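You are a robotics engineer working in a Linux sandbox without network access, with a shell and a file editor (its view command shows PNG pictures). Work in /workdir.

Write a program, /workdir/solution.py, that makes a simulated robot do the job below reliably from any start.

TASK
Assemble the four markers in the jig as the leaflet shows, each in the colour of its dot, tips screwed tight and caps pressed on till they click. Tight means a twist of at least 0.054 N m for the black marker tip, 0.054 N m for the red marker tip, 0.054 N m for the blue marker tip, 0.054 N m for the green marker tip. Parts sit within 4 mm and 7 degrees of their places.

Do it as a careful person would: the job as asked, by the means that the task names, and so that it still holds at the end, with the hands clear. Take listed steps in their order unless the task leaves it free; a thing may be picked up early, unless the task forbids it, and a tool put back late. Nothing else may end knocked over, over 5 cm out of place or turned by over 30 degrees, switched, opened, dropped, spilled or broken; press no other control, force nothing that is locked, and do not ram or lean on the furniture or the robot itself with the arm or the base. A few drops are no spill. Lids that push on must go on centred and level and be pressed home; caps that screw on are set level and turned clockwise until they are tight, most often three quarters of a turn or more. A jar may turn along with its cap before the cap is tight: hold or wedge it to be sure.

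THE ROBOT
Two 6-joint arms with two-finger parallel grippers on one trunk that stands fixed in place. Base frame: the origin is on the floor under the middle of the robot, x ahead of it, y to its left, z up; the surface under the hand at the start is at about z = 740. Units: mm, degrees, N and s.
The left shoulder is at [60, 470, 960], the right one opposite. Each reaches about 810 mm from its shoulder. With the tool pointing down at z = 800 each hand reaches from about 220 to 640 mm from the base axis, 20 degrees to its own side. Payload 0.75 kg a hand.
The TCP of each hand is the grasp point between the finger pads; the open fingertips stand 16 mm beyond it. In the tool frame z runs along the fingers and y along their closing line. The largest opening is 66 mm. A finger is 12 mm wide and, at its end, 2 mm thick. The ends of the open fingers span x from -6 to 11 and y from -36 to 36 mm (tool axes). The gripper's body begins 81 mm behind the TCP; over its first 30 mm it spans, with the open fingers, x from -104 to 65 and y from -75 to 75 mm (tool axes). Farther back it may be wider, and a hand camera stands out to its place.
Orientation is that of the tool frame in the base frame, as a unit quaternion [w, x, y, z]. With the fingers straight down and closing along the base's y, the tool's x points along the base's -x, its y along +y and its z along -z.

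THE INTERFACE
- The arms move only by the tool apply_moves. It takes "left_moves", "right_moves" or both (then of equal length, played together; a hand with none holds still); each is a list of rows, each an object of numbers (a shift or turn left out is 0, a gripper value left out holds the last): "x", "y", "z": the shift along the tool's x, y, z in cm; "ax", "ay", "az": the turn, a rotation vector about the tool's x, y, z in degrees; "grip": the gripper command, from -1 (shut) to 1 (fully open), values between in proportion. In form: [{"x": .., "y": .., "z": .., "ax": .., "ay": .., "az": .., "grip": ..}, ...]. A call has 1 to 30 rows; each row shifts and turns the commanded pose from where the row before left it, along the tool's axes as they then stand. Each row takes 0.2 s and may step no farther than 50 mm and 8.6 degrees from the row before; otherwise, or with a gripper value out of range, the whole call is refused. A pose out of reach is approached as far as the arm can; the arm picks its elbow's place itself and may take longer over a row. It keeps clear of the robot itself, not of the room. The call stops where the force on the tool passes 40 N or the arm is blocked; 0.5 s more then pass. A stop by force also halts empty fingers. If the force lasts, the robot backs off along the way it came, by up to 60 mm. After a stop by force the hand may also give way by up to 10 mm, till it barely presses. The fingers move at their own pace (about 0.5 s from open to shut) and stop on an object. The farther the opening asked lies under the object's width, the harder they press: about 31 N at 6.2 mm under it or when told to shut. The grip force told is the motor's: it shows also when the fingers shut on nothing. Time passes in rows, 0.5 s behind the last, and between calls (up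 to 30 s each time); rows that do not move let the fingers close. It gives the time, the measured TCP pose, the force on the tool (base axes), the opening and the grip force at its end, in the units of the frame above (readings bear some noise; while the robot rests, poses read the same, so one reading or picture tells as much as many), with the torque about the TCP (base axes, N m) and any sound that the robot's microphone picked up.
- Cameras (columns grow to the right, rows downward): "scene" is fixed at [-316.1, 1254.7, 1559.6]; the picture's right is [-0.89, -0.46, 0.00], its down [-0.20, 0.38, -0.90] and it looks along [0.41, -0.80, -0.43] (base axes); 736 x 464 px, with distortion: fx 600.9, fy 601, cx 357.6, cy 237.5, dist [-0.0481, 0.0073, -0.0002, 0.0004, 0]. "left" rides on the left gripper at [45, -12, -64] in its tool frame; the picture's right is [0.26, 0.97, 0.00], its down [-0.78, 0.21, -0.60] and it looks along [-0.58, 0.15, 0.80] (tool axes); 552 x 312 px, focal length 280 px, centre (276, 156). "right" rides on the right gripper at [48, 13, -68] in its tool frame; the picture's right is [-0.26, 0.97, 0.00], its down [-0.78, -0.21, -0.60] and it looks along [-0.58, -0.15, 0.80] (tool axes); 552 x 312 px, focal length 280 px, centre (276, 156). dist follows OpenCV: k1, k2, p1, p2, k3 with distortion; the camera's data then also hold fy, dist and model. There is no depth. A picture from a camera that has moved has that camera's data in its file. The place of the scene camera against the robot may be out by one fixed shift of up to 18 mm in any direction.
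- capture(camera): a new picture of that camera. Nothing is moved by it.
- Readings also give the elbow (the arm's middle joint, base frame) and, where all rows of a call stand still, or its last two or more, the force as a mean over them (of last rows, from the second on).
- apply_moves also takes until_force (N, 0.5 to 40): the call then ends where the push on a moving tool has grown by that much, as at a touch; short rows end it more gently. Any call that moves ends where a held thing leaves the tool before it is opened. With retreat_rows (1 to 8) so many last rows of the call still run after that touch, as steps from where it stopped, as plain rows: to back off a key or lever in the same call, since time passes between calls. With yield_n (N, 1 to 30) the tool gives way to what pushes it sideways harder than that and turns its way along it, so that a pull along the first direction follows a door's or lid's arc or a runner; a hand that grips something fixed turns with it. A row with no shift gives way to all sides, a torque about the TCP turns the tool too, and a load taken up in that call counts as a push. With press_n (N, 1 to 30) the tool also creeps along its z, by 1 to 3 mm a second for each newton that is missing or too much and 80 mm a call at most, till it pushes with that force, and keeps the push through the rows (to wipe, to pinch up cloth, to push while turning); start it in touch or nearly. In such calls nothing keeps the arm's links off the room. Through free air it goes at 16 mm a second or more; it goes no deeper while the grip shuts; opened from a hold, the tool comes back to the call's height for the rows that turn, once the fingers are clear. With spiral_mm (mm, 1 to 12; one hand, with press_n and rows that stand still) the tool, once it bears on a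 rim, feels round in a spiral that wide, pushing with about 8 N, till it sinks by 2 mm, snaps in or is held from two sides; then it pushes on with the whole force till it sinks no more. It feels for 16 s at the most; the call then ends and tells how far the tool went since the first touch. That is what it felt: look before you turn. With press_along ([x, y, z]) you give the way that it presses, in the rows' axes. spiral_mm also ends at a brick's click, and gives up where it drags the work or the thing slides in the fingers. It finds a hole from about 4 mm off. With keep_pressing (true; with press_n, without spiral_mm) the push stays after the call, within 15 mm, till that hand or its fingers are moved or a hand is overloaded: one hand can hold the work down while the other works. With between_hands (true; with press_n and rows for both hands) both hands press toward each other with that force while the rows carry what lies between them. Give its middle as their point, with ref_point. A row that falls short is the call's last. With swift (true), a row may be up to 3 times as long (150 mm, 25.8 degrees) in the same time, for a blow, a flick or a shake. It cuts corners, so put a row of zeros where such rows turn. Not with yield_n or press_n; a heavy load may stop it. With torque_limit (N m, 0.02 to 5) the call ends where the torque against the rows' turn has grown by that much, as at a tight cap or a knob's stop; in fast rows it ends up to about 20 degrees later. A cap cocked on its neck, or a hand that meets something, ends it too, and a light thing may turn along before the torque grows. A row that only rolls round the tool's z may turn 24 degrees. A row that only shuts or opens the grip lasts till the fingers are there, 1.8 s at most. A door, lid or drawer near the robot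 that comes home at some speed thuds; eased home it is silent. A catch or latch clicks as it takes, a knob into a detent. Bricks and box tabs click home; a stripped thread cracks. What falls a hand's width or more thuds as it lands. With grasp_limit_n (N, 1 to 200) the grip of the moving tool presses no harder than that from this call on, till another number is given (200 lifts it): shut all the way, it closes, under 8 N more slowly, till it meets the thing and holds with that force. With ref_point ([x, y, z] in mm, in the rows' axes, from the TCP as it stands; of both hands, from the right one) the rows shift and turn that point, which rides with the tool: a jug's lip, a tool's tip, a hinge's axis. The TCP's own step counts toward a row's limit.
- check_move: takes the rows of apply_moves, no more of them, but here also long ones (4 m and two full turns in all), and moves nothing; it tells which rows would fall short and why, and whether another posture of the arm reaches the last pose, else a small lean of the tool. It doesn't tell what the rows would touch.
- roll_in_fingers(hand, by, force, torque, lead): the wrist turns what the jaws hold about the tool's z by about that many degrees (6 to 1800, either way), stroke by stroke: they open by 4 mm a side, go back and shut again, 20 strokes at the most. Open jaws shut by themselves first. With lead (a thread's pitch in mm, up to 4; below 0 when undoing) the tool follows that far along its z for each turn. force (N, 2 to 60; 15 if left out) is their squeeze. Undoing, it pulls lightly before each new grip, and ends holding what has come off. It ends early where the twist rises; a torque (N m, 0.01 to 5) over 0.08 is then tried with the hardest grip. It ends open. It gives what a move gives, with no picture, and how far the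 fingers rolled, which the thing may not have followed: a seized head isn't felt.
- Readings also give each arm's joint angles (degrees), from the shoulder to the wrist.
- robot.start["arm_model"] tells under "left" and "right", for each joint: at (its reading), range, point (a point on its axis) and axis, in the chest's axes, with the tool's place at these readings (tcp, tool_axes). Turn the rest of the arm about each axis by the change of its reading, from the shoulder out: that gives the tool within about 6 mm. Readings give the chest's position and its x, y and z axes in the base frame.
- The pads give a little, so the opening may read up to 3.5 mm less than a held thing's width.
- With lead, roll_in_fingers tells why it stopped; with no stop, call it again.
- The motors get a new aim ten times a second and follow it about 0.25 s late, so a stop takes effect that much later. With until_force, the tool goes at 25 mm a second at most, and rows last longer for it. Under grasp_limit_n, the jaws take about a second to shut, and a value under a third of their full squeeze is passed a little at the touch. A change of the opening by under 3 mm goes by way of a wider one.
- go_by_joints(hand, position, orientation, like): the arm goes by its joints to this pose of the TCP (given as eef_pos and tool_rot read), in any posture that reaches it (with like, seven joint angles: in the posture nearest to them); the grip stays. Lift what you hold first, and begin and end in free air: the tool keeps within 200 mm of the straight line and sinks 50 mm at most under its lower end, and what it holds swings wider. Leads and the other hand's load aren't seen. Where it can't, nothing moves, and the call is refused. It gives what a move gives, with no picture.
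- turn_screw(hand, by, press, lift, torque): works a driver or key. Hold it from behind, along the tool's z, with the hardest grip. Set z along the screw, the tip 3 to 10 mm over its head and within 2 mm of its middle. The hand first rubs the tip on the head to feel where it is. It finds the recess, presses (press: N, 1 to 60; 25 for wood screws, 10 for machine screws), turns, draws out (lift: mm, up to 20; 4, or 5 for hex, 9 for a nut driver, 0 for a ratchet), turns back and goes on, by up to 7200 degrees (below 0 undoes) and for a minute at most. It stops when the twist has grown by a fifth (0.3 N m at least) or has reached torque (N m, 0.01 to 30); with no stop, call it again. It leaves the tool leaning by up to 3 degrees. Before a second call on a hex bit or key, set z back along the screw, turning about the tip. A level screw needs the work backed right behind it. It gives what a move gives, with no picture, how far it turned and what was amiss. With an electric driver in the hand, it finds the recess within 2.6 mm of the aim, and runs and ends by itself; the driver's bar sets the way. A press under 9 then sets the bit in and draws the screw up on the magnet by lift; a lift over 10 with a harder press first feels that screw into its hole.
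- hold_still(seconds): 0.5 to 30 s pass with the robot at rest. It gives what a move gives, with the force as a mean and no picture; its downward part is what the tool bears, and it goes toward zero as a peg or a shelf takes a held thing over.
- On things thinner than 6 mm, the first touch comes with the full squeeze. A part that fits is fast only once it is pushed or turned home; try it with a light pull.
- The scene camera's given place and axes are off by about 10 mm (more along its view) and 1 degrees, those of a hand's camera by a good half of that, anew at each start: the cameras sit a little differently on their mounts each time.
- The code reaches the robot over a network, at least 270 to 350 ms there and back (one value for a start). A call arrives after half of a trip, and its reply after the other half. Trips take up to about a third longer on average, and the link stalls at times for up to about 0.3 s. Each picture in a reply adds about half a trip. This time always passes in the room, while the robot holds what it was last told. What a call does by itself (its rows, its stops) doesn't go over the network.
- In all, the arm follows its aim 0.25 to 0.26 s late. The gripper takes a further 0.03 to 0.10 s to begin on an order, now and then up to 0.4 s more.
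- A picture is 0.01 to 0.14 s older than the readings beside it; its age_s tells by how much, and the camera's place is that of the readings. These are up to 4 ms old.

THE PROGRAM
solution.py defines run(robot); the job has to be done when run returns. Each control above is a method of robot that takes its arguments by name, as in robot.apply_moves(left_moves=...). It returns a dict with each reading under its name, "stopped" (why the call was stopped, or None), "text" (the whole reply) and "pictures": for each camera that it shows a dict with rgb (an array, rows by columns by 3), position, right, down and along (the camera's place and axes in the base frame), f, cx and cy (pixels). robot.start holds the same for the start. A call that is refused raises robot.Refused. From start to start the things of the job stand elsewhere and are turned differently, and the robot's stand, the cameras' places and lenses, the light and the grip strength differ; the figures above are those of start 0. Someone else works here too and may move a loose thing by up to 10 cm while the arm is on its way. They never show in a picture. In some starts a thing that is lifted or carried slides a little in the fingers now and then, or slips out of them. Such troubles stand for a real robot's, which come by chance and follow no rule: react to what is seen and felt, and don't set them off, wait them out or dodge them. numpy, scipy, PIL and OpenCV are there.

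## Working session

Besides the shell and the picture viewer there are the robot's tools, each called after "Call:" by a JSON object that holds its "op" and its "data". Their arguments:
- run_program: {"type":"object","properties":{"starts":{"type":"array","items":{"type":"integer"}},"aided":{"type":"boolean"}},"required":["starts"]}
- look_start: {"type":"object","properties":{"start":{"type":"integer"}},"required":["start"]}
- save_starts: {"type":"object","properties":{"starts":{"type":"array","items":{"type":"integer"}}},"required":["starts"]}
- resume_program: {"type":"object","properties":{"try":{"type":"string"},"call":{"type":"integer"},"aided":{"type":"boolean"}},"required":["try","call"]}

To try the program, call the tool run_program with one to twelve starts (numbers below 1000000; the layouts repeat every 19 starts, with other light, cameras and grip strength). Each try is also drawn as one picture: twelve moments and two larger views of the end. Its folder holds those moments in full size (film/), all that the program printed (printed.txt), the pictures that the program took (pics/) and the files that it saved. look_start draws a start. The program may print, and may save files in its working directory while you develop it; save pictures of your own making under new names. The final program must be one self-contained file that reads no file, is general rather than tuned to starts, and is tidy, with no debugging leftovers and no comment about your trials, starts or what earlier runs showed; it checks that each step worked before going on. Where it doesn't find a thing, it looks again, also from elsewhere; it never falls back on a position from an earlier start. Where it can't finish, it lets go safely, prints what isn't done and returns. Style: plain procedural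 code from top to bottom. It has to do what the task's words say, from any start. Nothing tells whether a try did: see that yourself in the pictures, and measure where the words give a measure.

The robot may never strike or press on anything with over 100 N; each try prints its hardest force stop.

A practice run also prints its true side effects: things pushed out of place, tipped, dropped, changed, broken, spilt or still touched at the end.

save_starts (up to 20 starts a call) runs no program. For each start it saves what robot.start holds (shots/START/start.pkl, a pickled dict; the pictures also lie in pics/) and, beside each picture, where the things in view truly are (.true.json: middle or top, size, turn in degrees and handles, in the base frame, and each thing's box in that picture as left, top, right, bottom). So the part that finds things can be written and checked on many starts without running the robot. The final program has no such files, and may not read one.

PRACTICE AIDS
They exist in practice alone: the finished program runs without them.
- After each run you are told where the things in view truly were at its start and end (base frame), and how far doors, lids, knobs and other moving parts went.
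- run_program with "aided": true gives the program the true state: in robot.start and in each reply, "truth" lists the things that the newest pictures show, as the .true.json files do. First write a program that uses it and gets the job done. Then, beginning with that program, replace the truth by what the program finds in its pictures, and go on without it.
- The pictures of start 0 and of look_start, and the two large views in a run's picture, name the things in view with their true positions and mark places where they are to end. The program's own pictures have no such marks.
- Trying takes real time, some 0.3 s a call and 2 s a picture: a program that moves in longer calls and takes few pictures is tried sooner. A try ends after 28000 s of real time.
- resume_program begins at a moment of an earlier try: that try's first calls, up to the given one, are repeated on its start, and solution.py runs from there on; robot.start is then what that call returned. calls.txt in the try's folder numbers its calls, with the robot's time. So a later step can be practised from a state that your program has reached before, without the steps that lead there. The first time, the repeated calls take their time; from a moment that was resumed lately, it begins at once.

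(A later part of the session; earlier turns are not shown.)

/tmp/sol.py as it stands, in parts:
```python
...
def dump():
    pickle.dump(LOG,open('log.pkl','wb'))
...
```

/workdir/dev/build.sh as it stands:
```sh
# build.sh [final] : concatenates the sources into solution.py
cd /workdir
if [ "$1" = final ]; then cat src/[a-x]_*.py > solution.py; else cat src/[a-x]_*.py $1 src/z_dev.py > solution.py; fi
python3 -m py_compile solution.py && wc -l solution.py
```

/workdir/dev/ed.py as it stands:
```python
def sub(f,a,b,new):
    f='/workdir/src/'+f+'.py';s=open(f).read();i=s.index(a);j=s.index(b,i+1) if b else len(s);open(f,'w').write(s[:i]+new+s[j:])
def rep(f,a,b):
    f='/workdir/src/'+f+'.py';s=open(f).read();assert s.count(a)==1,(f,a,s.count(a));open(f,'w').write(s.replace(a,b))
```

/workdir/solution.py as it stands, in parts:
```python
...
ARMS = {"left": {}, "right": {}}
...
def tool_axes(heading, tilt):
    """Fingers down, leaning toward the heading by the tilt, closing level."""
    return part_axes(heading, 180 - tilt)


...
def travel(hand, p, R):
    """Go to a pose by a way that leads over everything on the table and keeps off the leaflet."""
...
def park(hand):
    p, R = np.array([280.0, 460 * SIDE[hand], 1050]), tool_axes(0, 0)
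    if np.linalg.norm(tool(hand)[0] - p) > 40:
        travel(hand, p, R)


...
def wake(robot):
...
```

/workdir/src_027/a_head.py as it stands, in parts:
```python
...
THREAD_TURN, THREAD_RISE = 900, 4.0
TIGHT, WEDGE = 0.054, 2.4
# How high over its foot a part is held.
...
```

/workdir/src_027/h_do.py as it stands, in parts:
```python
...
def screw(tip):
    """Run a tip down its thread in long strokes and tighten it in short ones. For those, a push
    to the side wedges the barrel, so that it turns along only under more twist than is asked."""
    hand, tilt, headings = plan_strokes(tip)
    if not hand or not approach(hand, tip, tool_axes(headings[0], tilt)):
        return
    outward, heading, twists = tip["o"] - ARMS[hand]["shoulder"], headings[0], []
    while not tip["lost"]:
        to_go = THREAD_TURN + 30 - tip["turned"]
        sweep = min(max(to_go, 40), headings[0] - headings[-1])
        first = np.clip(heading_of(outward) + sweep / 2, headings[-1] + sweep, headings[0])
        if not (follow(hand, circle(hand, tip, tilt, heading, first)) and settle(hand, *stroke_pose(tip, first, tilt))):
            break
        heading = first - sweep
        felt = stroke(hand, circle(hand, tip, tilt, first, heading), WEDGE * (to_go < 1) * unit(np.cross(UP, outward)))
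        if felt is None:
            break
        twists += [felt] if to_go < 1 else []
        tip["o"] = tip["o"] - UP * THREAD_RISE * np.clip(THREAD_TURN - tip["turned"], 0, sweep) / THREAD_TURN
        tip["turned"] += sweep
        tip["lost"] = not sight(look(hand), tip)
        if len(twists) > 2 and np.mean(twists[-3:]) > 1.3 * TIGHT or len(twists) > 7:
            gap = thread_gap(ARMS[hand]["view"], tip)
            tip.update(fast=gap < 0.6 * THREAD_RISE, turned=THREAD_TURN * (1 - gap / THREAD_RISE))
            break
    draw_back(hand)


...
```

```bash
cd /workdir && for r in 022 023; do ls -d runs/$r*; grep -h "stroke \|rel " runs/$r*/out.txt | sed 's/  */ /g; s/ F \[.*\] off/ off/; s/ q0.* T / T /' | cut -d' ' -f4- | paste - - | cut -c1-170 | head -32; done
```

```text
runs/022_start23
sight red-tip True T [520, 48] z838 y-42 t0 rel 0/0 barrel y-130 z756	sight red-tip True T [520, 48] z838 y-42 t0 rel 0/0 barrel y-130 z756
stroke True wedge 0 felt -0.226 twist -0.0842 off [-0.4 3.4 -2.8] w 20 33.4	sight red-tip True T [520, 47] z837 y-151 t0 rel 107/110 barrel y-132 z756
stroke True wedge 0 felt -0.19 twist -0.0898 off [-0.8 2.4 -1.9] w 20 33.4	sight red-tip True T [520, 47] z837 y99 t0 rel 217/220 barrel y-132 z756
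stroke True wedge 0 felt -0.0873 twist -0.0264 off [-1.3 0.8 -0.9] w 20 33	sight red-tip True T [521, 48] z836 y-12 t0 rel 326/330 barrel y-134 z756
stroke True wedge 0 felt -0.092 twist -0.0558 off [-1.3 0.4 0.7] w 20 33	sight red-tip True T [521, 48] z836 y-121 t0 rel 433/440 barrel y-136 z756
stroke True wedge 0 felt -0.227 twist -0.0736 off [-0.8 2.1 -1.2] w 20 33.3	sight red-tip True T [520, 47] z836 y128 t0 rel 544/550 barrel y-136 z756
stroke True wedge 0 felt -0.0812 twist -0.0321 off [-1.1 0.9 -1.3] w 20 32.7	sight red-tip True T [520, 48] z835 y17 t0 rel 653/660 barrel y-138 z756
stroke True wedge 0 felt -0.063 twist 0.0158 off [-1.2 0.9 -0.1] w 20 32.8	sight red-tip True T [520, 48] z835 y-91 t0 rel 758/770 barrel y-141 z756
stroke True wedge 0 felt -0.0709 twist -0.00384 off [-0.9 0.7 -0.2] w 20 33.4	sight red-tip True T [520, 48] z834 y158 t0 rel 868/880 barrel y-142 z756
stroke True wedge 0 felt 0.0414 twist 0.0534 off [-2.0 0.5 -0.3] w 20 32.7	sight red-tip True T [521, 47] z834 y108 t0 rel 899/930 barrel y-161 z756
stroke True wedge 0 felt 0.0797 twist 0.0491 off [-1.8 2.1 -0.9] w 20 33.2	sight red-tip True T [520, 48] z834 y70 t0 rel 899/970 barrel y161 z756
stroke True wedge 0 felt -0.111 twist -0.0633 off [-2.0 2.1 -0.8] w 20 32.6	sight red-tip True T [520, 48] z834 y31 t0 rel 900/970 barrel y123 z756
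stroke True wedge 0.5 felt -0.0755 twist 0.0611 off [-0.4 3.1 -0.4] w 20 32.9	sight red-tip True T [520, 47] z834 y-9 t0 rel 900/970 barrel y83 z756
stroke True wedge 0.5 felt -0.0948 twist 0.0755 off [-0.0 3.7 -0.2] w 20 33.1	sight red-tip True T [520, 48] z834 y-48 t0 rel 900/970 barrel y44 z756
stroke True wedge 1 felt -0.0629 twist 0.0676 off [0.6 3.7 -0.2] w 20 32.4	sight red-tip True T [520, 48] z834 y-87 t0 rel 900/970 barrel y5 z756
stroke True wedge 1 felt -0.0272 twist 0.0537 off [0.6 4.2 -1.3] w 20 33	sight red-tip True q1.00 [519.9 47.2 834.6] d [0.4 -0.4 0.0] T [520, 47] z834 y-127 t0 rel 900/97
stroke True wedge 1.5 felt 0.0848 twist 0.158 off [1.0 5.1 -0.4] w 20 33.1	sight red-tip True T [520, 48] z834 y-166 t0 rel 900/970 barrel y-74 z756
stroke True wedge 1.5 felt 0.0839 twist 0.141 off [0.3 4.7 -1.5] w 20 32.7	sight red-tip True T [520, 48] z834 y157 t0 rel 900/970 barrel y-111 z756
stroke True wedge 2 felt 0.00195 twist 0.12 off [1.4 5.1 -0.9] w 20.2 33.2	sight red-tip True T [520, 48] z834 y118 t0 rel 900/970 barrel y-150 z756
stroke True wedge 2 felt -0.0243 twist 0.0978 off [1.7 5.7 -0.5] w 20 33.2	sight red-tip True T [520, 48] z834 y77 t0 rel 900/970 barrel y169 z756
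stroke True wedge 2.5 felt 0.108 twist 0.22 off [2.3 6.2 -0.1] w 20 32.7	sight red-tip True T [520, 48] z834 y44 t0 rel 900/970 barrel y136 z756
stroke True wedge 2.5 felt 0.0887 twist 0.233 off [1.5 6.2 -1.8] w 20 33.1	sight red-tip True T [520, 48] z834 y12 t0 rel 900/970 barrel y104 z756
stroke True wedge 1 felt -0.108 twist -0.053 off [-3.6 1.1 -0.9] w 20 33.3	sight red-tip True T [520, 48] z834 y-25 t0 rel 899/970 barrel y66 z756
stroke True wedge 1 felt -0.0374 twist -0.0599 off [-4.4 1.0 -1.5] w 20.2 33.3	sight red-tip True T [520, 48] z834 y-67 t0 rel 900/970 barrel y25 z756
stroke True wedge 1.5 felt -0.0255 twist -0.0247 off [-4.8 -0.7 -0.1] w 20 32.7	sight red-tip True T [521, 48] z834 y-107 t0 rel 900/970 barrel y-15 z756
stroke True wedge 1.5 felt -0.0996 twist -0.0675 off [-4.4 -0.9 -0.5] w 20 33.1	sight red-tip True T [521, 48] z834 y-144 t0 rel 900/970 barrel y-52 z756
stroke True wedge 2 felt -0.195 twist -0.125 off [-5.0 -1.6 -1.4] w 20.5 33.2	sight red-tip True T [521, 48] z834 y177 t0 rel 900/970 barrel y-91 z756
stroke True wedge 2 felt -0.0262 twist -0.0384 off [-5.5 -2.1 -0.2] w 20 33.2	sight red-tip True T [521, 48] z834 y135 t0 rel 900/970 barrel y-133 z756
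runs/023_start3
sight green-tip True T [450, -103] z838 y25 t0 rel 0/0 barrel y-88 z756	sight green-tip True T [450, -103] z838 y25 t0 rel 0/0 barrel y-88 z756
stroke True wedge 0 felt -0.0137 twist 0.0199 off [-0.7 0.1 -0.7] w 20.2 24.5	sight green-tip True T [450, -103] z837 y76 t0 rel 307/310 barrel y-90 z756
stroke True wedge 0 felt 0.00819 twist 0.02 off [-1.7 -0.0 -3.5] w 20.2 23.8	sight green-tip True T [451, -103] z835 y126 t0 rel 615/620 barrel y-92 z756
stroke True wedge 0 felt 0.0697 twist 0.12 off [-1.6 0.1 -1.3] w 19.9 24.1	sight green-tip True T [450, -102] z834 y176 t0 rel 890/930 barrel y-127 z756
stroke True wedge 0 felt 0.0645 twist 0.0889 off [-1.0 -0.8 -0.5] w 20.2 24	sight green-tip True T [450, -103] z834 y136 t0 rel 892/970 barrel y-165 z756
stroke True wedge 0 felt 0.102 twist 0.0893 off [-1.9 -1.0 -0.5] w 19.9 23.9	sight green-tip True T [450, -103] z834 y97 t0 rel 893/970 barrel y157 z756
stroke True wedge 0.5 felt 0.0635 twist 0.0498 off [-2.3 2.1 0.7] w 20.2 23.9	sight green-tip True T [450, -103] z834 y60 t0 rel 892/970 barrel y119 z756
stroke True wedge 0.5 felt 0.149 twist 0.0996 off [-2.6 1.3 -3.1] w 20.2 24	sight green-tip True T [450, -103] z834 y28 t0 rel 897/970 barrel y92 z756
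stroke True wedge 1 felt 0.117 twist 0.14 off [-3.2 1.9 -2.1] w 20.2 23.9	sight green-tip True T [450, -103] z834 y-11 t0 rel 900/970 barrel y56 z756
stroke True wedge 1 felt 0.162 twist 0.119 off [-3.1 1.1 -2.2] w 19.9 24.2	sight green-tip True T [450, -103] z834 y-51 t0 rel 900/970 barrel y16 z756
stroke True wedge 1.5 felt 0.119 twist 0.0897 off [-3.7 3.2 -0.8] w 19.9 24.2	sight green-tip True T [450, -103] z834 y-82 t0 rel 900/970 barrel y-15 z756
stroke True wedge 1.5 felt 0.0351 twist 0.0687 off [-3.7 2.2 -1.6] w 20.1 23.6	sight green-tip True T [450, -103] z834 y-116 t0 rel 900/970 barrel y-49 z756
stroke True wedge 2 felt 0.0623 twist 0.11 off [-4.1 4.1 -1.4] w 20.4 23.4	sight green-tip True T [450, -103] z834 y-154 t0 rel 900/970 barrel y-87 z756
stroke True wedge 2 felt 0.153 twist 0.158 off [-4.6 4.2 -0.6] w 20.2 23.8	sight green-tip True T [450, -103] z834 y165 t0 rel 900/970 barrel y-128 z756
stroke True wedge 2.5 felt 0.13 twist 0.128 off [-5.3 4.3 -0.7] w 20.2 23.9	sight green-tip True T [450, -103] z834 y130 t0 rel 900/970 barrel y-163 z756
stroke True wedge 2.5 felt 0.161 twist 0.22 off [-5.2 3.8 -2.0] w 20.2 23.9	sight green-tip True T [450, -103] z834 y103 t0 rel 900/970 barrel y170 z756
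stroke True wedge 1 felt 0.0822 twist 0.12 off [0.1 -2.4 -1.9] w 20.1 23.7	sight green-tip True T [450, -102] z834 y67 t0 rel 900/970 barrel y134 z756
stroke True wedge 1 felt 0.0396 twist 0.119 off [1.0 -2.1 -1.1] w 20.1 24.2	sight green-tip True T [450, -102] z834 y34 t0 rel 900/970 barrel y101 z756
stroke True wedge 1.5 felt 0.0718 twist 0.071 off [1.1 -3.3 -1.3] w 20.4 23.9	sight green-tip True T [450, -102] z834 y-5 t0 rel 900/970 barrel y62 z756
stroke True wedge 1.5 felt 0.0474 twist 0.102 off [1.9 -3.2 -0.4] w 20.2 23.5	sight green-tip True T [450, -102] z834 y-45 t0 rel 900/970 barrel y22 z756
stroke True wedge 2 felt 0.0823 twist 0.111 off [1.9 -3.8 -1.5] w 20.1 23.5	sight green-tip True T [450, -102] z834 y-82 t0 rel 900/970 barrel y-15 z756
stroke True wedge 2 felt 0.134 twist 0.161 off [2.7 -3.7 -2.2] w 20.2 23.8	sight green-tip True T [450, -102] z834 y-111 t0 rel 900/970 barrel y-44 z756
```

```bash
cd /workdir && python3 - <<'E'
exec(open('dev/ed.py').read())
rep('a_head', "TIGHT, WEDGE = 0.054, 2.4", "TIGHT, WEDGE = 0.054, 2.9")
rep('h_do', "if len(twists) > 2 and np.mean(twists[-3:]) > 1.3 * TIGHT", "if len(twists) > 3 and np.mean(twists[-3:]) > 1.3 * TIGHT")
E
sh dev/build.sh
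```

```text
1604 solution.py
```

Call:
{"op": "run_program", "data": {"starts": [97,76,52,100,104,107,108,109], "aided": true}}

```text
start 97: the program ran to its end; ended at 1299 s after 638 calls; force stops 0; side effects: none; picture: runs/029_start97/film.png
truly, at the start (base frame, mm): marker jig middle [443.0, 121.0, 761.0], turned 12.0 degrees; black band barrel middle [644.0, 319.0, 779.0], turned -119.0 degrees; black ink core middle [450.0, 359.0, 789.0], turned -88.0 degrees; red band barrel middle [655.0, 179.0, 779.0], turned -6.0 degrees; red ink core middle [453.0, 256.0, 789.0], turned -88.0 degrees; blue band barrel middle [649.0, 479.0, 779.0], turned 54.0 degrees; blue ink core middle [448.0, 411.0, 789.0], turned -88.0 degrees; green band barrel middle [544.0, 322.0, 779.0], turned -136.0 degrees; green ink core middle [452.0, 308.0, 789.0], turned -88.0 degrees; black marker tip middle [587.0, -421.0, 766.0], turned 28.0 degrees; black marker cap middle [607.0, -30.0, 760.0], turned -56.0 degrees; red marker tip middle [713.0, -304.0, 766.0], turned -172.0 degrees; red marker cap middle [344.0, -125.0, 760.0], turned 161.0 degrees; blue marker tip middle [332.0, -288.0, 766.0], turned -146.0 degrees; blue marker cap middle [469.0, 12.0, 760.0], turned -36.0 degrees; green marker tip middle [625.0, -243.0, 766.0], turned -151.0 degrees
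truly, at the end (base frame, mm): marker jig middle [443.0, 121.0, 761.0], turned 12.0 degrees; black band barrel middle [333.0, 97.0, 795.0], turned 21.0 degrees; red band barrel middle [407.0, 113.0, 795.0], turned 172.0 degrees; blue band barrel middle [480.0, 129.0, 795.0], turned -140.0 degrees; green band barrel middle [553.0, 145.0, 795.0], turned 70.0 degrees; black marker tip middle [333.0, 97.0, 860.0], turned 94.0 degrees; black marker cap middle [333.0, 97.0, 875.0], turned -42.0 degrees; red marker tip middle [407.0, 113.0, 860.0], turned -112.0 degrees; red marker cap middle [407.0, 113.0, 875.0], turned 178.0 degrees; blue marker tip middle [480.0, 129.0, 860.0], turned -71.0 degrees; blue marker cap middle [480.0, 129.0, 875.0], turned -53.0 degrees; green marker tip middle [553.0, 145.0, 860.0], turned -40.0 degrees; green marker cap middle [553.0, 145.0, 875.0], turned -123.0 degrees; barrel rack middle [417.0, 333.0, 749.0], turned -88.0 degrees; tip rack middle [500.0, -245.0, 749.0], turned -90.0 degrees

start 76: the program ran to its end; ended at 1354 s after 658 calls; force stops 0; side effects: none; picture: runs/029_start76/film.png
truly, at the start (base frame, mm): marker jig middle [450.0, -90.0, 761.0], turned -90.0 degrees; black band barrel middle [356.0, -70.0, 779.0], turned 86.0 degrees; black ink core middle [484.0, 281.0, 789.0], turned -86.0 degrees; red band barrel middle [382.0, 86.0, 779.0], turned 1.0 degrees; red ink core middle [492.0, 178.0, 789.0], turned -86.0 degrees; blue band barrel middle [279.0, 263.0, 779.0], turned 127.0 degrees; blue ink core middle [480.0, 333.0, 789.0], turned -86.0 degrees; green band barrel middle [264.0, -3.0, 779.0], turned 76.0 degrees; green ink core middle [488.0, 229.0, 789.0], turned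 -86.0 degrees; black marker tip middle [565.0, -388.0, 766.0], turned 168.0 degrees; black marker cap middle [692.0, -356.0, 760.0], turned 82.0 degrees; red marker tip middle [473.0, -611.0, 766.0], turned -5.0 degrees; red marker cap middle [281.0, -102.0, 760.0], turned 175.0 degrees; blue marker tip middle [358.0, -489.0, 766.0], turned -109.0 degrees; blue marker cap middle [619.0, -388.0, 760.0], turned -121.0 degrees; green marker tip middle [544.0, -294.0, 766.0], turned 41.0 degrees
truly, at the end (base frame, mm): marker jig middle [450.0, -90.0, 761.0], turned -90.0 degrees; black band barrel middle [450.0, 22.0, 795.0], turned -60.0 degrees; red band barrel middle [450.0, -52.0, 795.0], turned -151.0 degrees; red ink core middle [450.0, -51.0, 803.0], turned 140.0 degrees; blue band barrel middle [450.0, -128.0, 795.0], turned -39.0 degrees; green band barrel middle [450.0, -203.0, 795.0], turned -100.0 degrees; black marker tip middle [450.0, 22.0, 860.0], turned -140.0 degrees; black marker cap middle [450.0, 22.0, 875.0], turned 115.0 degrees; red marker tip middle [450.0, -52.0, 860.0], turned 98.0 degrees; red marker cap middle [450.0, -52.0, 875.0], turned 159.0 degrees; blue marker tip middle [450.0, -128.0, 860.0], turned -19.0 degrees; blue marker cap middle [450.0, -128.0, 875.0], turned -91.0 degrees; green marker tip middle [450.0, -203.0, 860.0], turned 90.0 degrees; green marker cap middle [450.0, -203.0, 875.0], turned 153.0 degrees; tip rack middle [450.0, -395.0, 749.0], turned -90.0 degrees; barrel rack middle [455.0, 253.0, 749.0], turned -85.0 degrees

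start 52: the program ran to its end; ended at 1426 s after 674 calls; force stops 0; side effects: none; picture: runs/029_start52/film.png
truly, at the start (base frame, mm): marker jig middle [450.0, -40.0, 761.0], turned -90.0 degrees; black band barrel middle [323.0, 163.0, 779.0], turned -138.0 degrees; black ink core middle [559.0, 265.0, 789.0], turned -96.0 degrees; red band barrel middle [428.0, 333.0, 779.0], turned -133.0 degrees; red ink core middle [549.0, 161.0, 789.0], turned -96.0 degrees; blue band barrel middle [551.0, -78.0, 779.0], turned 84.0 degrees; blue ink core middle [564.0, 316.0, 789.0], turned -96.0 degrees; green band barrel middle [409.0, 486.0, 779.0], turned -88.0 degrees; green ink core middle [554.0, 213.0, 789.0], turned -96.0 degrees; black marker tip middle [300.0, -231.0, 766.0], turned 127.0 degrees; black marker cap middle [336.0, -149.0, 760.0], turned -25.0 degrees; red marker tip middle [486.0, -546.0, 766.0], turned 24.0 degrees; red marker cap middle [546.0, -171.0, 760.0], turned -30.0 degrees; blue marker tip middle [609.0, -171.0, 766.0], turned -90.0 degrees; blue marker cap middle [559.0, -491.0, 760.0], turned 41.0 degrees; green marker tip middle [557.0, -246.0, 766.0], turned 111.0 degrees
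truly, at the end (base frame, mm): marker jig middle [450.0, -40.0, 761.0], turned -90.0 degrees; black band barrel middle [450.0, 72.0, 795.0], turned 69.0 degrees; red band barrel middle [450.0, -3.0, 795.0], turned 42.0 degrees; blue band barrel middle [450.0, -78.0, 795.0], turned -66.0 degrees; green band barrel middle [450.0, -153.0, 795.0], turned 31.0 degrees; black marker tip middle [450.0, 72.0, 860.0], turned -162.0 degrees; black marker cap middle [450.0, 72.0, 875.0], turned -10.0 degrees; red marker tip middle [450.0, -3.0, 860.0], turned 110.0 degrees; red marker cap middle [450.0, -3.0, 875.0], turned -75.0 degrees; blue marker tip middle [450.0, -78.0, 860.0], turned -47.0 degrees; green marker tip middle [450.0, -153.0, 860.0], turned 156.0 degrees; green marker cap middle [450.0, -153.0, 875.0], turned -81.0 degrees; tip rack middle [450.0, -345.0, 749.0], turned -90.0 degrees; barrel rack middle [525.0, 242.0, 749.0], turned -96.0 degrees

start 100: the program ran to its end; ended at 1650 s after 756 calls; force stops 0; side effects: none; picture: runs/029_start100/film.png
truly, at the start (base frame, mm): marker jig middle [500.0, 10.0, 761.0], turned -90.0 degrees; black band barrel middle [571.0, 270.0, 779.0], turned -170.0 degrees; black ink core middle [409.0, 260.0, 789.0], turned -93.0 degrees; red band barrel middle [556.0, 496.0, 779.0], turned 16.0 degrees; red ink core middle [403.0, 156.0, 789.0], turned -93.0 degrees; blue band barrel middle [588.0, 378.0, 779.0], turned -158.0 degrees; blue ink core middle [412.0, 312.0, 789.0], turned -93.0 degrees; green band barrel middle [556.0, 451.0, 779.0], turned 79.0 degrees; green ink core middle [406.0, 208.0, 789.0], turned -93.0 degrees; black marker tip middle [683.0, -333.0, 766.0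], turned -72.0 degrees; black marker cap middle [380.0, -183.0, 760.0], turned 20.0 degrees; red marker tip middle [401.0, -234.0, 766.0], turned -146.0 degrees; red marker cap middle [378.0, -111.0, 760.0], turned 126.0 degrees; blue marker tip middle [645.0, -417.0, 766.0], turned -82.0 degrees; blue marker cap middle [618.0, -101.0, 760.0], turned -36.0 degrees; green marker tip middle [416.0, 18.0, 766.0], turned -63.0 degrees
truly, at the end (base frame, mm): marker jig middle [500.0, 10.0, 761.0], turned -90.0 degrees; black band barrel middle [500.0, 123.0, 795.0], turned 68.0 degrees; red band barrel middle [500.0, 48.0, 795.0], turned -94.0 degrees; blue band barrel middle [500.0, -28.0, 795.0], turned 54.0 degrees; green band barrel middle [500.0, -103.0, 795.0], turned -99.0 degrees; black marker tip middle [500.0, 123.0, 860.0], turned 80.0 degrees; black marker cap middle [500.0, 123.0, 875.0], turned 49.0 degrees; red marker tip middle [500.0, 48.0, 860.0], turned 31.0 degrees; red marker cap middle [500.0, 48.0, 875.0], turned 143.0 degrees; blue marker tip middle [500.0, -28.0, 860.0], turned 20.0 degrees; blue marker cap middle [500.0, -28.0, 875.0], turned -31.0 degrees; green marker tip middle [500.0, -103.0, 860.0], turned -4.0 degrees; green marker cap middle [500.0, -103.0, 875.0], turned 1.0 degrees; barrel rack middle [376.0, 236.0, 749.0], turned -94.0 degrees; tip rack middle [500.0, -295.0, 749.0], turned -90.0 degrees

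start 104: the program ran to its end; ended at 1495 s after 716 calls; force stops 0; side effects: none; picture: runs/029_start104/film.png
truly, at the start (base frame, mm): marker jig middle [500.0, 60.0, 761.0], turned -90.0 degrees; black band barrel middle [396.0, 88.0, 779.0], turned -44.0 degrees; black ink core middle [497.0, 373.0, 789.0], turned -94.0 degrees; red band barrel middle [670.0, 268.0, 779.0], turned 75.0 degrees; red ink core middle [491.0, 269.0, 789.0], turned -94.0 degrees; blue band barrel middle [583.0, 328.0, 779.0], turned 55.0 degrees; blue ink core middle [501.0, 425.0, 789.0], turned -94.0 degrees; green band barrel middle [429.0, 561.0, 779.0], turned -13.0 degrees; green ink core middle [494.0, 321.0, 789.0], turned -94.0 degrees; black marker tip middle [357.0, -392.0, 766.0], turned 31.0 degrees; black marker cap middle [614.0, -223.0, 760.0], turned 134.0 degrees; red marker tip middle [617.0, -310.0, 766.0], turned -153.0 degrees; red marker cap middle [348.0, -72.0, 760.0], turned -147.0 degrees; blue marker tip middle [702.0, -365.0, 766.0], turned 149.0 degrees; blue marker cap middle [642.0, 74.0, 760.0], turned 6.0 degrees; green marker tip middle [368.0, -135.0, 766.0], turned 85.0 degrees
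truly, at the end (base frame, mm): marker jig middle [500.0, 60.0, 761.0], turned -90.0 degrees; black band barrel middle [500.0, 172.0, 795.0], turned -174.0 degrees; red band barrel middle [500.0, 97.0, 795.0], turned -117.0 degrees; blue band barrel middle [500.0, 22.0, 795.0], turned -126.0 degrees; green band barrel middle [500.0, -52.0, 795.0], turned 88.0 degrees; black marker tip middle [500.0, 172.0, 860.0], turned 141.0 degrees; black marker cap middle [500.0, 172.0, 875.0], turned -165.0 degrees; red marker tip middle [500.0, 97.0, 860.0], turned -74.0 degrees; red marker cap middle [500.0, 97.0, 875.0], turned -131.0 degrees; blue marker tip middle [500.0, 22.0, 860.0], turned -138.0 degrees; blue marker cap middle [500.0, 22.0, 875.0], turned 5.0 degrees; green marker tip middle [500.0, -52.0, 860.0], turned 96.0 degrees; green marker cap middle [500.0, -52.0, 875.0], turned -19.0 degrees; barrel rack middle [465.0, 349.0, 749.0], turned -94.0 degrees; tip rack middle [500.0, -245.0, 749.0], turned -90.0 degrees

start 107: the program ran to its end; ended at 1481 s after 748 calls; force stops 0; side effects: none; picture: runs/029_start107/film.png
truly, at the start (base frame, mm): marker jig middle [450.0, -40.0, 761.0], turned -90.0 degrees; black band barrel middle [538.0, 420.0, 779.0], turned -152.0 degrees; black ink core middle [497.0, 265.0, 789.0], turned -91.0 degrees; red band barrel middle [341.0, 127.0, 779.0], turned -88.0 degrees; red ink core middle [496.0, 161.0, 789.0], turned -91.0 degrees; blue band barrel middle [620.0, 112.0, 779.0], turned 58.0 degrees; blue ink core middle [497.0, 317.0, 789.0], turned -91.0 degrees; green band barrel middle [274.0, 243.0, 779.0], turned -170.0 degrees; green ink core middle [496.0, 213.0, 789.0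], turned -91.0 degrees; black marker tip middle [680.0, -399.0, 766.0], turned -38.0 degrees; black marker cap middle [578.0, -178.0, 760.0], turned 128.0 degrees; red marker tip middle [557.0, -25.0, 766.0], turned 86.0 degrees; red marker cap middle [352.0, -299.0, 760.0], turned 148.0 degrees; blue marker tip middle [694.0, -277.0, 766.0], turned 119.0 degrees; blue marker cap middle [286.0, -383.0, 760.0], turned -1.0 degrees; green marker tip middle [347.0, 63.0, 766.0], turned 121.0 degrees
truly, at the end (base frame, mm): marker jig middle [450.0, -40.0, 761.0], turned -90.0 degrees; black band barrel middle [450.0, 72.0, 795.0], turned 19.0 degrees; red band barrel middle [451.0, -2.0, 795.0], turned -87.0 degrees; red ink core middle [451.0, -3.0, 803.0], turned -91.0 degrees; blue band barrel middle [450.0, -78.0, 795.0], turned -100.0 degrees; green band barrel middle [450.0, -153.0, 795.0], turned -119.0 degrees; black marker tip middle [450.0, 72.0, 860.0], turned 41.0 degrees; black marker cap middle [450.0, 72.0, 875.0], turned 175.0 degrees; red marker tip middle [253.0, -39.0, 766.0], turned 131.0 degrees; red marker cap middle [352.0, -299.0, 760.0], turned 148.0 degrees; blue marker tip middle [450.0, -78.0, 860.0], turned -174.0 degrees; blue marker cap middle [450.0, -78.0, 875.0], turned 28.0 degrees; green marker tip middle [450.0, -153.0, 860.0], turned 8.0 degrees; green marker cap middle [450.0, -153.0, 875.0], turned 120.0 degrees; tip rack middle [450.0, -345.0, 749.0], turned -90.0 degrees; barrel rack middle [465.0, 240.0, 749.0], turned -91.0 degrees
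Not done: the red marker's tip.
Not done: the red marker's cap.

start 108: the program ran to its end; ended at 1307 s after 628 calls; force stops 0; side effects: none; picture: runs/029_start108/film.png
truly, at the start (base frame, mm): marker jig middle [450.0, -90.0, 761.0], turned -90.0 degrees; black band barrel middle [611.0, 68.0, 779.0], turned -134.0 degrees; black ink core middle [461.0, 262.0, 789.0], turned -82.0 degrees; red band barrel middle [597.0, 168.0, 779.0], turned 163.0 degrees; red ink core middle [475.0, 159.0, 789.0], turned -82.0 degrees; blue band barrel middle [535.0, 15.0, 779.0], turned 58.0 degrees; blue ink core middle [454.0, 313.0, 789.0], turned -82.0 degrees; green band barrel middle [297.0, 260.0, 779.0], turned 6.0 degrees; green ink core middle [468.0, 210.0, 789.0], turned -82.0 degrees; black marker tip middle [569.0, -220.0, 766.0], turned 90.0 degrees; black marker cap middle [301.0, -406.0, 760.0], turned 126.0 degrees; red marker tip middle [552.0, -92.0, 766.0], turned 147.0 degrees; red marker cap middle [376.0, -251.0, 760.0], turned -100.0 degrees; blue marker tip middle [380.0, -538.0, 766.0], turned -45.0 degrees; blue marker cap middle [322.0, -119.0, 760.0], turned 154.0 degrees; green marker tip middle [602.0, -497.0, 766.0], turned 88.0 degrees
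truly, at the end (base frame, mm): marker jig middle [450.0, -90.0, 761.0], turned -90.0 degrees; black band barrel middle [450.0, 23.0, 795.0], turned 30.0 degrees; red band barrel middle [450.0, -53.0, 795.0], turned -16.0 degrees; red ink core middle [449.0, -52.0, 803.0], turned 124.0 degrees; blue band barrel middle [450.0, -127.0, 795.0], turned -132.0 degrees; green band barrel middle [450.0, -202.0, 795.0], turned 140.0 degrees; black marker tip middle [450.0, 23.0, 860.0], turned 105.0 degrees; black marker cap middle [450.0, 23.0, 875.0], turned 83.0 degrees; red marker tip middle [450.0, -53.0, 860.0], turned 161.0 degrees; red marker cap middle [450.0, -53.0, 875.0], turned -129.0 degrees; blue marker tip middle [450.0, -127.0, 860.0], turned -9.0 degrees; blue marker cap middle [450.0, -127.0, 875.0], turned 139.0 degrees; green marker tip middle [450.0, -202.0, 860.0], turned 116.0 degrees; green marker cap middle [450.0, -202.0, 875.0], turned -76.0 degrees; tip rack middle [450.0, -395.0, 749.0], turned -90.0 degrees; barrel rack middle [432.0, 233.0, 749.0], turned -82.0 degrees

start 109: the program ran to its end; ended at 1514 s after 735 calls; force stops 0; side effects: none; picture: runs/029_start109/film.png
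truly, at the start (base frame, mm): marker jig middle [450.0, -40.0, 761.0], turned -90.0 degrees; black band barrel middle [323.0, 163.0, 779.0], turned -138.0 degrees; black ink core middle [559.0, 265.0, 789.0], turned -96.0 degrees; red band barrel middle [428.0, 333.0, 779.0], turned -133.0 degrees; red ink core middle [549.0, 161.0, 789.0], turned -96.0 degrees; blue band barrel middle [551.0, -78.0, 779.0], turned 84.0 degrees; blue ink core middle [564.0, 316.0, 789.0], turned -96.0 degrees; green band barrel middle [409.0, 486.0, 779.0], turned -88.0 degrees; green ink core middle [554.0, 213.0, 789.0], turned -96.0 degrees; black marker tip middle [300.0, -231.0, 766.0], turned 127.0 degrees; black marker cap middle [336.0, -149.0, 760.0], turned -25.0 degrees; red marker tip middle [486.0, -546.0, 766.0], turned 24.0 degrees; red marker cap middle [546.0, -171.0, 760.0], turned -30.0 degrees; blue marker tip middle [609.0, -171.0, 766.0], turned -90.0 degrees; green marker tip middle [557.0, -246.0, 766.0], turned 111.0 degrees; green marker cap middle [281.0, -281.0, 760.0], turned -81.0 degrees
truly, at the end (base frame, mm): marker jig middle [450.0, -40.0, 761.0], turned -90.0 degrees; black band barrel middle [450.0, 73.0, 795.0], turned 61.0 degrees; red band barrel middle [450.0, -2.0, 795.0], turned 28.0 degrees; blue band barrel middle [450.0, -77.0, 795.0], turned -75.0 degrees; green band barrel middle [450.0, -153.0, 795.0], turned 8.0 degrees; black marker tip middle [450.0, 73.0, 860.0], turned -167.0 degrees; black marker cap middle [450.0, 73.0, 875.0], turned -9.0 degrees; red marker tip middle [450.0, -2.0, 860.0], turned 96.0 degrees; red marker cap middle [450.0, -2.0, 875.0], turned -15.0 degrees; blue marker tip middle [450.0, -77.0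, 860.0], turned -56.0 degrees; blue marker cap middle [450.0, -77.0, 875.0], turned 87.0 degrees; green marker tip middle [450.0, -153.0, 860.0], turned 132.0 degrees; green marker cap middle [450.0, -153.0, 875.0], turned -82.0 degrees; tip rack middle [450.0, -345.0, 749.0], turned -90.0 degrees; barrel rack middle [524.0, 242.0, 749.0], turned -95.0 degrees
```

```bash
cd /workdir && python3 dev/s.py 029 5; grep -n "red-tip" runs/029_start107/out.txt | sed 's/  */ /g' | cut -c1-210 | head -60
```

```text
029_start100 calls/t 755 1644.6 cpu 56 adv 27 snaps 4 rel 900 900 900 900 misses 0 settle 0.9 minq 0.74 sight green-barrel@199 
       714 1536.4 sight black-cap False q0.00 [321.6 -25.2 740.0] d [0.0 0.0 0.0] T [370, -102] z740 y20 t0 
       715 1539.6 pick left black-cap <h-60 t10> -> False
       731 1590.7 inspect black-cap [321.6 -25.2 740.0] -> True mid [376.5 -101.7 761.4] axis [0.0 0.0 1.0] False T [370, -102] z740 y20 t0
029_start104 calls/t 715 1489.4 cpu 49 adv 25 snaps 4 rel 900 900 899 900 misses 1 settle 0.8 minq 0.61 sight black-core@227 
029_start107 calls/t 747 1475.5 cpu 56 adv 49 snaps 3 rel 900 900 900 misses 0 settle 0.9 minq 0.67 sight green-core@253 Not done: the red marker's tip.
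Not done: the red marker's cap.
       258 554.0 !! None {'right hand out of reach, approached as far as the arm can': "row 4 (row 4: the arm would meet the robot's body; short by 6.0 mm and 0.0 degrees)"}
       258 555.7 settle False 1 [-1.6 -2.9 5.8]
       259 558.3 pick right red-tip <h60 t15> -> False
       264 564.7 !! None {'right hand out of reach, approached as far as the arm can': "row 4 (row 4: the arm would meet the robot's body; short by 6.0 mm and 0.0 degrees)"}
       264 566.4 settle False 1 [-1.3 -2.5 4.9]
029_start108 calls/t 627 1302.4 cpu 50 adv 23 snaps 4 rel 899 900 900 900 misses 0 settle 0.7 minq 0.72 sight green-core@239 
029_start109 calls/t 734 1508.2 cpu 51 adv 26 snaps 4 rel 900 900 900 900 misses 1 settle 1.2 minq 0.73 sight green-barrel@121 
       674 1377.9 sight blue-cap False q0.00 [558.4 -494.0 740.0] d [0.0 0.0 0.0] T [622, -419] z740 y40 t0 
       675 1380.9 pick right blue-cap <h-0 t5> -> False
       690 1424.2 inspect blue-cap [558.4 -494.0 740.0] -> True mid [621.3 -421.6 761.5] axis [0.0 0.0 1.0] False T [622, -419] z740 y40 t0
029_start52 calls/t 673 1420.6 cpu 48 adv 24 snaps 4 rel 900 899 900 900 misses 1 settle 0.8 minq 0.73 sight red-barrel@151 
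029_start76 calls/t 657 1349.0 cpu 47 adv 23 snaps 4 rel 900 900 899 900 misses 0 settle 0.9 minq 0.67 sight blue-core@207 
029_start97 calls/t 637 1292.6 cpu 48 adv 22 snaps 4 rel 901 900 900 899 misses 2 settle 0.9 minq 0.74 sight black-core@199 
1: 39 112.5 sight red-tip True q0.98 [563.3 -22.8 739.2] d [0.3 -0.7 -0.8] T [557, -25] z740 y86 t0 
4: 42 117.0 sight red-tip True q0.94 [563.2 -22.8 739.4] d [-0.1 -0.1 0.2] T [557, -25] z740 y86 t0 
6: 45 122.9 pick right red-tip <h45 t25> -> True
7: 45 122.9 set_down right red-tip <h90 t25> red-tip
8: 47 128.0 held red-tip True q0.95 [6.8 -0.6 21.7] d [-0.7 -0.6 -0.5] dpitch -0.1 mid [259.7 -40.1 796.5] T [253, -41] z771 y131 t0
183: 253 545.9 ADVANCE red-tip
184: 253 545.9 plan_move red-tip -> (right <h60 t15> <h45 t15> red-tip)
185: 256 551.8 sight red-tip True q0.91 [260.2 -38.6 739.7] d [0.3 -0.8 -0.3] T [253, -39] z740 y131 t0 
189: 259 558.3 pick right red-tip <h60 t15> -> False
190: 259 558.3 ADVANCE red-tip
191: 259 558.3 plan_move red-tip -> (right <h60 t15> <h45 t15> red-tip)
192: 262 562.5 sight red-tip True q0.94 [260.1 -38.5 739.9] d [-0.1 0.1 0.1] T [253, -39] z740 y131 t0 
196: 265 569.0 pick right red-tip <h60 t15> -> False
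197: 265 569.0 ADVANCE red-tip
198: 265 569.0 plan_move red-tip -> (right <h60 t15> <h45 t15> red-tip)
199: 268 573.1 sight red-tip True q0.93 [259.9 -38.7 739.8] d [-0.2 -0.2 -0.1] T [253, -39] z740 y131 t0 
203: 271 579.6 pick right red-tip <h60 t15> -> False
204: 271 579.6 ADVANCE red-tip
205: 271 579.6 plan_move red-tip -> (right <h60 t15> <h45 t15> red-tip)
206: 274 583.9 sight red-tip True q0.94 [260.0 -38.6 739.8] d [0.2 0.0 0.0] T [253, -39] z740 y131 t0 
210: 277 590.5 pick right red-tip <h60 t15> -> False
211: 277 590.5 ADVANCE red-tip
212: 277 590.5 plan_move red-tip -> (right <h60 t15> <h45 t15> red-tip)
213: 280 594.6 sight red-tip True q0.93 [260.1 -38.5 739.5] d [0.0 0.1 -0.2] T [253, -39] z740 y131 t0 
217: 283 601.2 pick right red-tip <h60 t15> -> False
218: 283 601.2 ADVANCE red-tip
219: 283 601.2 plan_move red-tip -> (right <h60 t15> <h45 t15> red-tip)
220: 286 605.4 sight red-tip True q0.90 [260.0 -38.6 739.6] d [-0.1 -0.1 0.1] T [253, -39] z740 y131 t0 
224: 289 611.9 pick right red-tip <h60 t15> -> False
225: 289 611.9 ADVANCE red-tip
226: 289 611.9 plan_move red-tip -> (right <h60 t15> <h45 t15> red-tip)
227: 292 616.0 sight red-tip True q0.94 [260.3 -38.2 739.4] d [0.3 0.4 -0.3] T [253, -39] z740 y131 t0 
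231: 295 622.3 pick right red-tip <h60 t15> -> False
232: 295 622.3 ADVANCE red-tip
233: 295 622.3 plan_move red-tip -> (right <h60 t15> <h45 t15> red-tip)
234: 298 626.4 sight red-tip True q0.93 [259.9 -38.5 739.7] d [-0.3 -0.3 0.3] T [253, -39] z740 y131 t0 
238: 301 633.1 pick right red-tip <h60 t15> -> False
239: 301 633.1 ADVANCE red-tip
240: 301 633.1 plan_move red-tip -> (right <h60 t15> <h45 t15> red-tip)
241: 304 637.1 sight red-tip True q0.94 [259.9 -38.5 739.8] d [-0.1 0.1 0.1] T [253, -39] z740 y131 t0 
245: 307 643.8 pick right red-tip <h60 t15> -> False
246: 307 643.8 ADVANCE red-tip
247: 307 643.8 plan_move red-tip -> (right <h60 t15> <h45 t15> red-tip)
248: 310 648.0 sight red-tip True q0.91 [260.3 -38.2 739.5] d [0.4 0.2 -0.3] T [253, -39] z740 y131 t0 
252: 313 654.6 pick right red-tip <h60 t15> -> False
253: 313 654.6 ADVANCE red-tip
254: 313 654.6 plan_move red-tip -> (right <h60 t15> <h45 t15> red-tip)
255: 316 658.7 sight red-tip True q0.92 [260.1 -38.6 739.7] d [-0.2 -0.4 0.1] T [253, -39] z740 y131 t0 
259: 319 665.2 pick right red-tip <h60 t15> -> False
260: 319 665.2 ADVANCE red-tip
261: 319 665.2 plan_move red-tip -> (right <h60 t15> <h45 t15> red-tip)
262: 322 669.3 sight red-tip True q0.94 [260.1 -38.4 739.6] d [0.1 0.2 -0.0] T [253, -39] z740 y131 t0 
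266: 325 675.7 pick right red-tip <h60 t15> -> False
267: 325 675.7 ADVANCE red-tip
268: 325 675.7 plan_move red-tip -> (right <h60 t15> <h45 t15> red-tip)
269: 328 679.9 sight red-tip True q0.93 [260.1 -38.5 739.7] d [-0.1 -0.1 0.0] T [253, -39] z740 y131 t0 
273: 331 686.3 pick right red-tip <h60 t15> -> False
274: 331 686.3 ADVANCE red-tip
275: 331 686.3 plan_move red-tip -> (right <h60 t15> <h45 t15> red-tip)
276: 334 690.5 sight red-tip True q0.95 [260.0 -38.5 739.7] d [-0.1 0.1 0.0] T [253, -39] z740 y131 t0 
```

View /workdir/runs/029_start107/film.png

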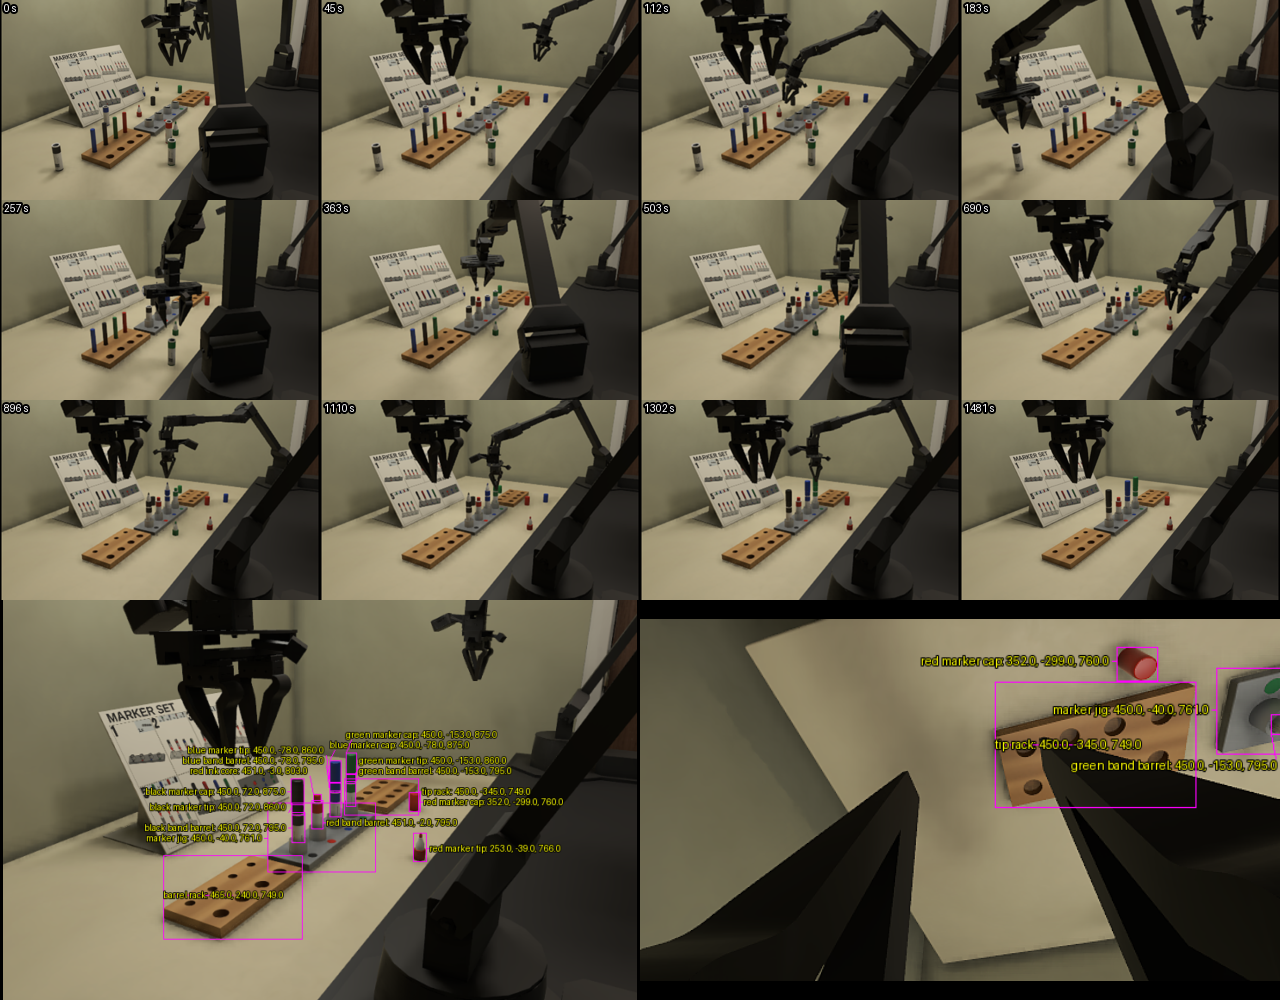

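```bash
cd /workdir && cat > dev/probe.py <<'E'


def run(robot):
    import pickle, json
    wake(robot); out = []
    for hand in ARMS: park(hand)
    hand = "right"
    travel(hand, np.array([380., -100, 900]), tool_axes(30, 0))
    for y, z in ((-40, 762), (-40, 812), (-220, 762), (-420, 762)):
      for tilt in (-20, 0, 15, 30):
        for heading in range(-120, 181, 30):
            p0, R0 = ARMS[hand]["aim"]; R = tool_axes(heading, tilt); rows = []
            for p in [np.array([380., y, 850])] + [np.array([x, y, z], float) for x in range(345, 180, -6)]:
                spin = Rotation.from_matrix(R0.T @ R).as_rotvec(degrees=True)
                rows.append(dict(zip(("x", "y", "z", "ax", "ay", "az"), np.r_[(p - p0) @ R0 / 10, spin].round(5).tolist())))
                p0, R0 = p, R
            try: r = robot.check_move(right_moves=rows)
            except Exception as e: r = {"text": "EXC " + str(e)}
            out.append((y, z, tilt, heading, r["text"]))
    json.dump(out, open("probe.json", "w"))
E
cat src/[a-x]_*.py dev/probe.py > solution.py; python3 -m py_compile solution.py
```

```text
(no output)
```

Call:
{"op": "run_program", "data": {"starts": [107], "aided": true}}

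```text
start 107: the program ran to its end; ended at 74 s after 179 calls; force stops 0; side effects: none; picture: runs/030_start107/film.png
truly, at the start (base frame, mm): marker jig middle [450.0, -40.0, 761.0], turned -90.0 degrees; black band barrel middle [538.0, 420.0, 779.0], turned -152.0 degrees; black ink core middle [497.0, 265.0, 789.0], turned -91.0 degrees; red band barrel middle [341.0, 127.0, 779.0], turned -88.0 degrees; red ink core middle [496.0, 161.0, 789.0], turned -91.0 degrees; blue band barrel middle [620.0, 112.0, 779.0], turned 58.0 degrees; blue ink core middle [497.0, 317.0, 789.0], turned -91.0 degrees; green band barrel middle [274.0, 243.0, 779.0], turned -170.0 degrees; green ink core middle [496.0, 213.0, 789.0], turned -91.0 degrees; black marker tip middle [680.0, -399.0, 766.0], turned -38.0 degrees; black marker cap middle [578.0, -178.0, 760.0], turned 128.0 degrees; red marker tip middle [557.0, -25.0, 766.0], turned 86.0 degrees; red marker cap middle [352.0, -299.0, 760.0], turned 148.0 degrees; blue marker tip middle [694.0, -277.0, 766.0], turned 119.0 degrees; blue marker cap middle [286.0, -383.0, 760.0], turned -1.0 degrees; green marker tip middle [347.0, 63.0, 766.0], turned 121.0 degrees
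truly, at the end (base frame, mm): marker jig middle [450.0, -40.0, 761.0], turned -90.0 degrees; black band barrel middle [538.0, 420.0, 779.0], turned -152.0 degrees; black ink core middle [497.0, 265.0, 789.0], turned -91.0 degrees; red band barrel middle [341.0, 127.0, 779.0], turned -88.0 degrees; red ink core middle [496.0, 161.0, 789.0], turned -91.0 degrees; blue band barrel middle [620.0, 112.0, 779.0], turned 58.0 degrees; blue ink core middle [497.0, 317.0, 789.0], turned -91.0 degrees; green band barrel middle [274.0, 243.0, 779.0], turned -170.0 degrees; green ink core middle [496.0, 213.0, 789.0], turned -91.0 degrees; black marker tip middle [680.0, -399.0, 766.0], turned -38.0 degrees; black marker cap middle [578.0, -178.0, 760.0], turned 128.0 degrees; red marker tip middle [557.0, -25.0, 766.0], turned 86.0 degrees; red marker cap middle [352.0, -299.0, 760.0], turned 148.0 degrees; blue marker tip middle [694.0, -277.0, 766.0], turned 119.0 degrees; blue marker cap middle [286.0, -383.0, 760.0], turned -1.0 degrees; green marker tip middle [347.0, 63.0, 766.0], turned 121.0 degrees
```

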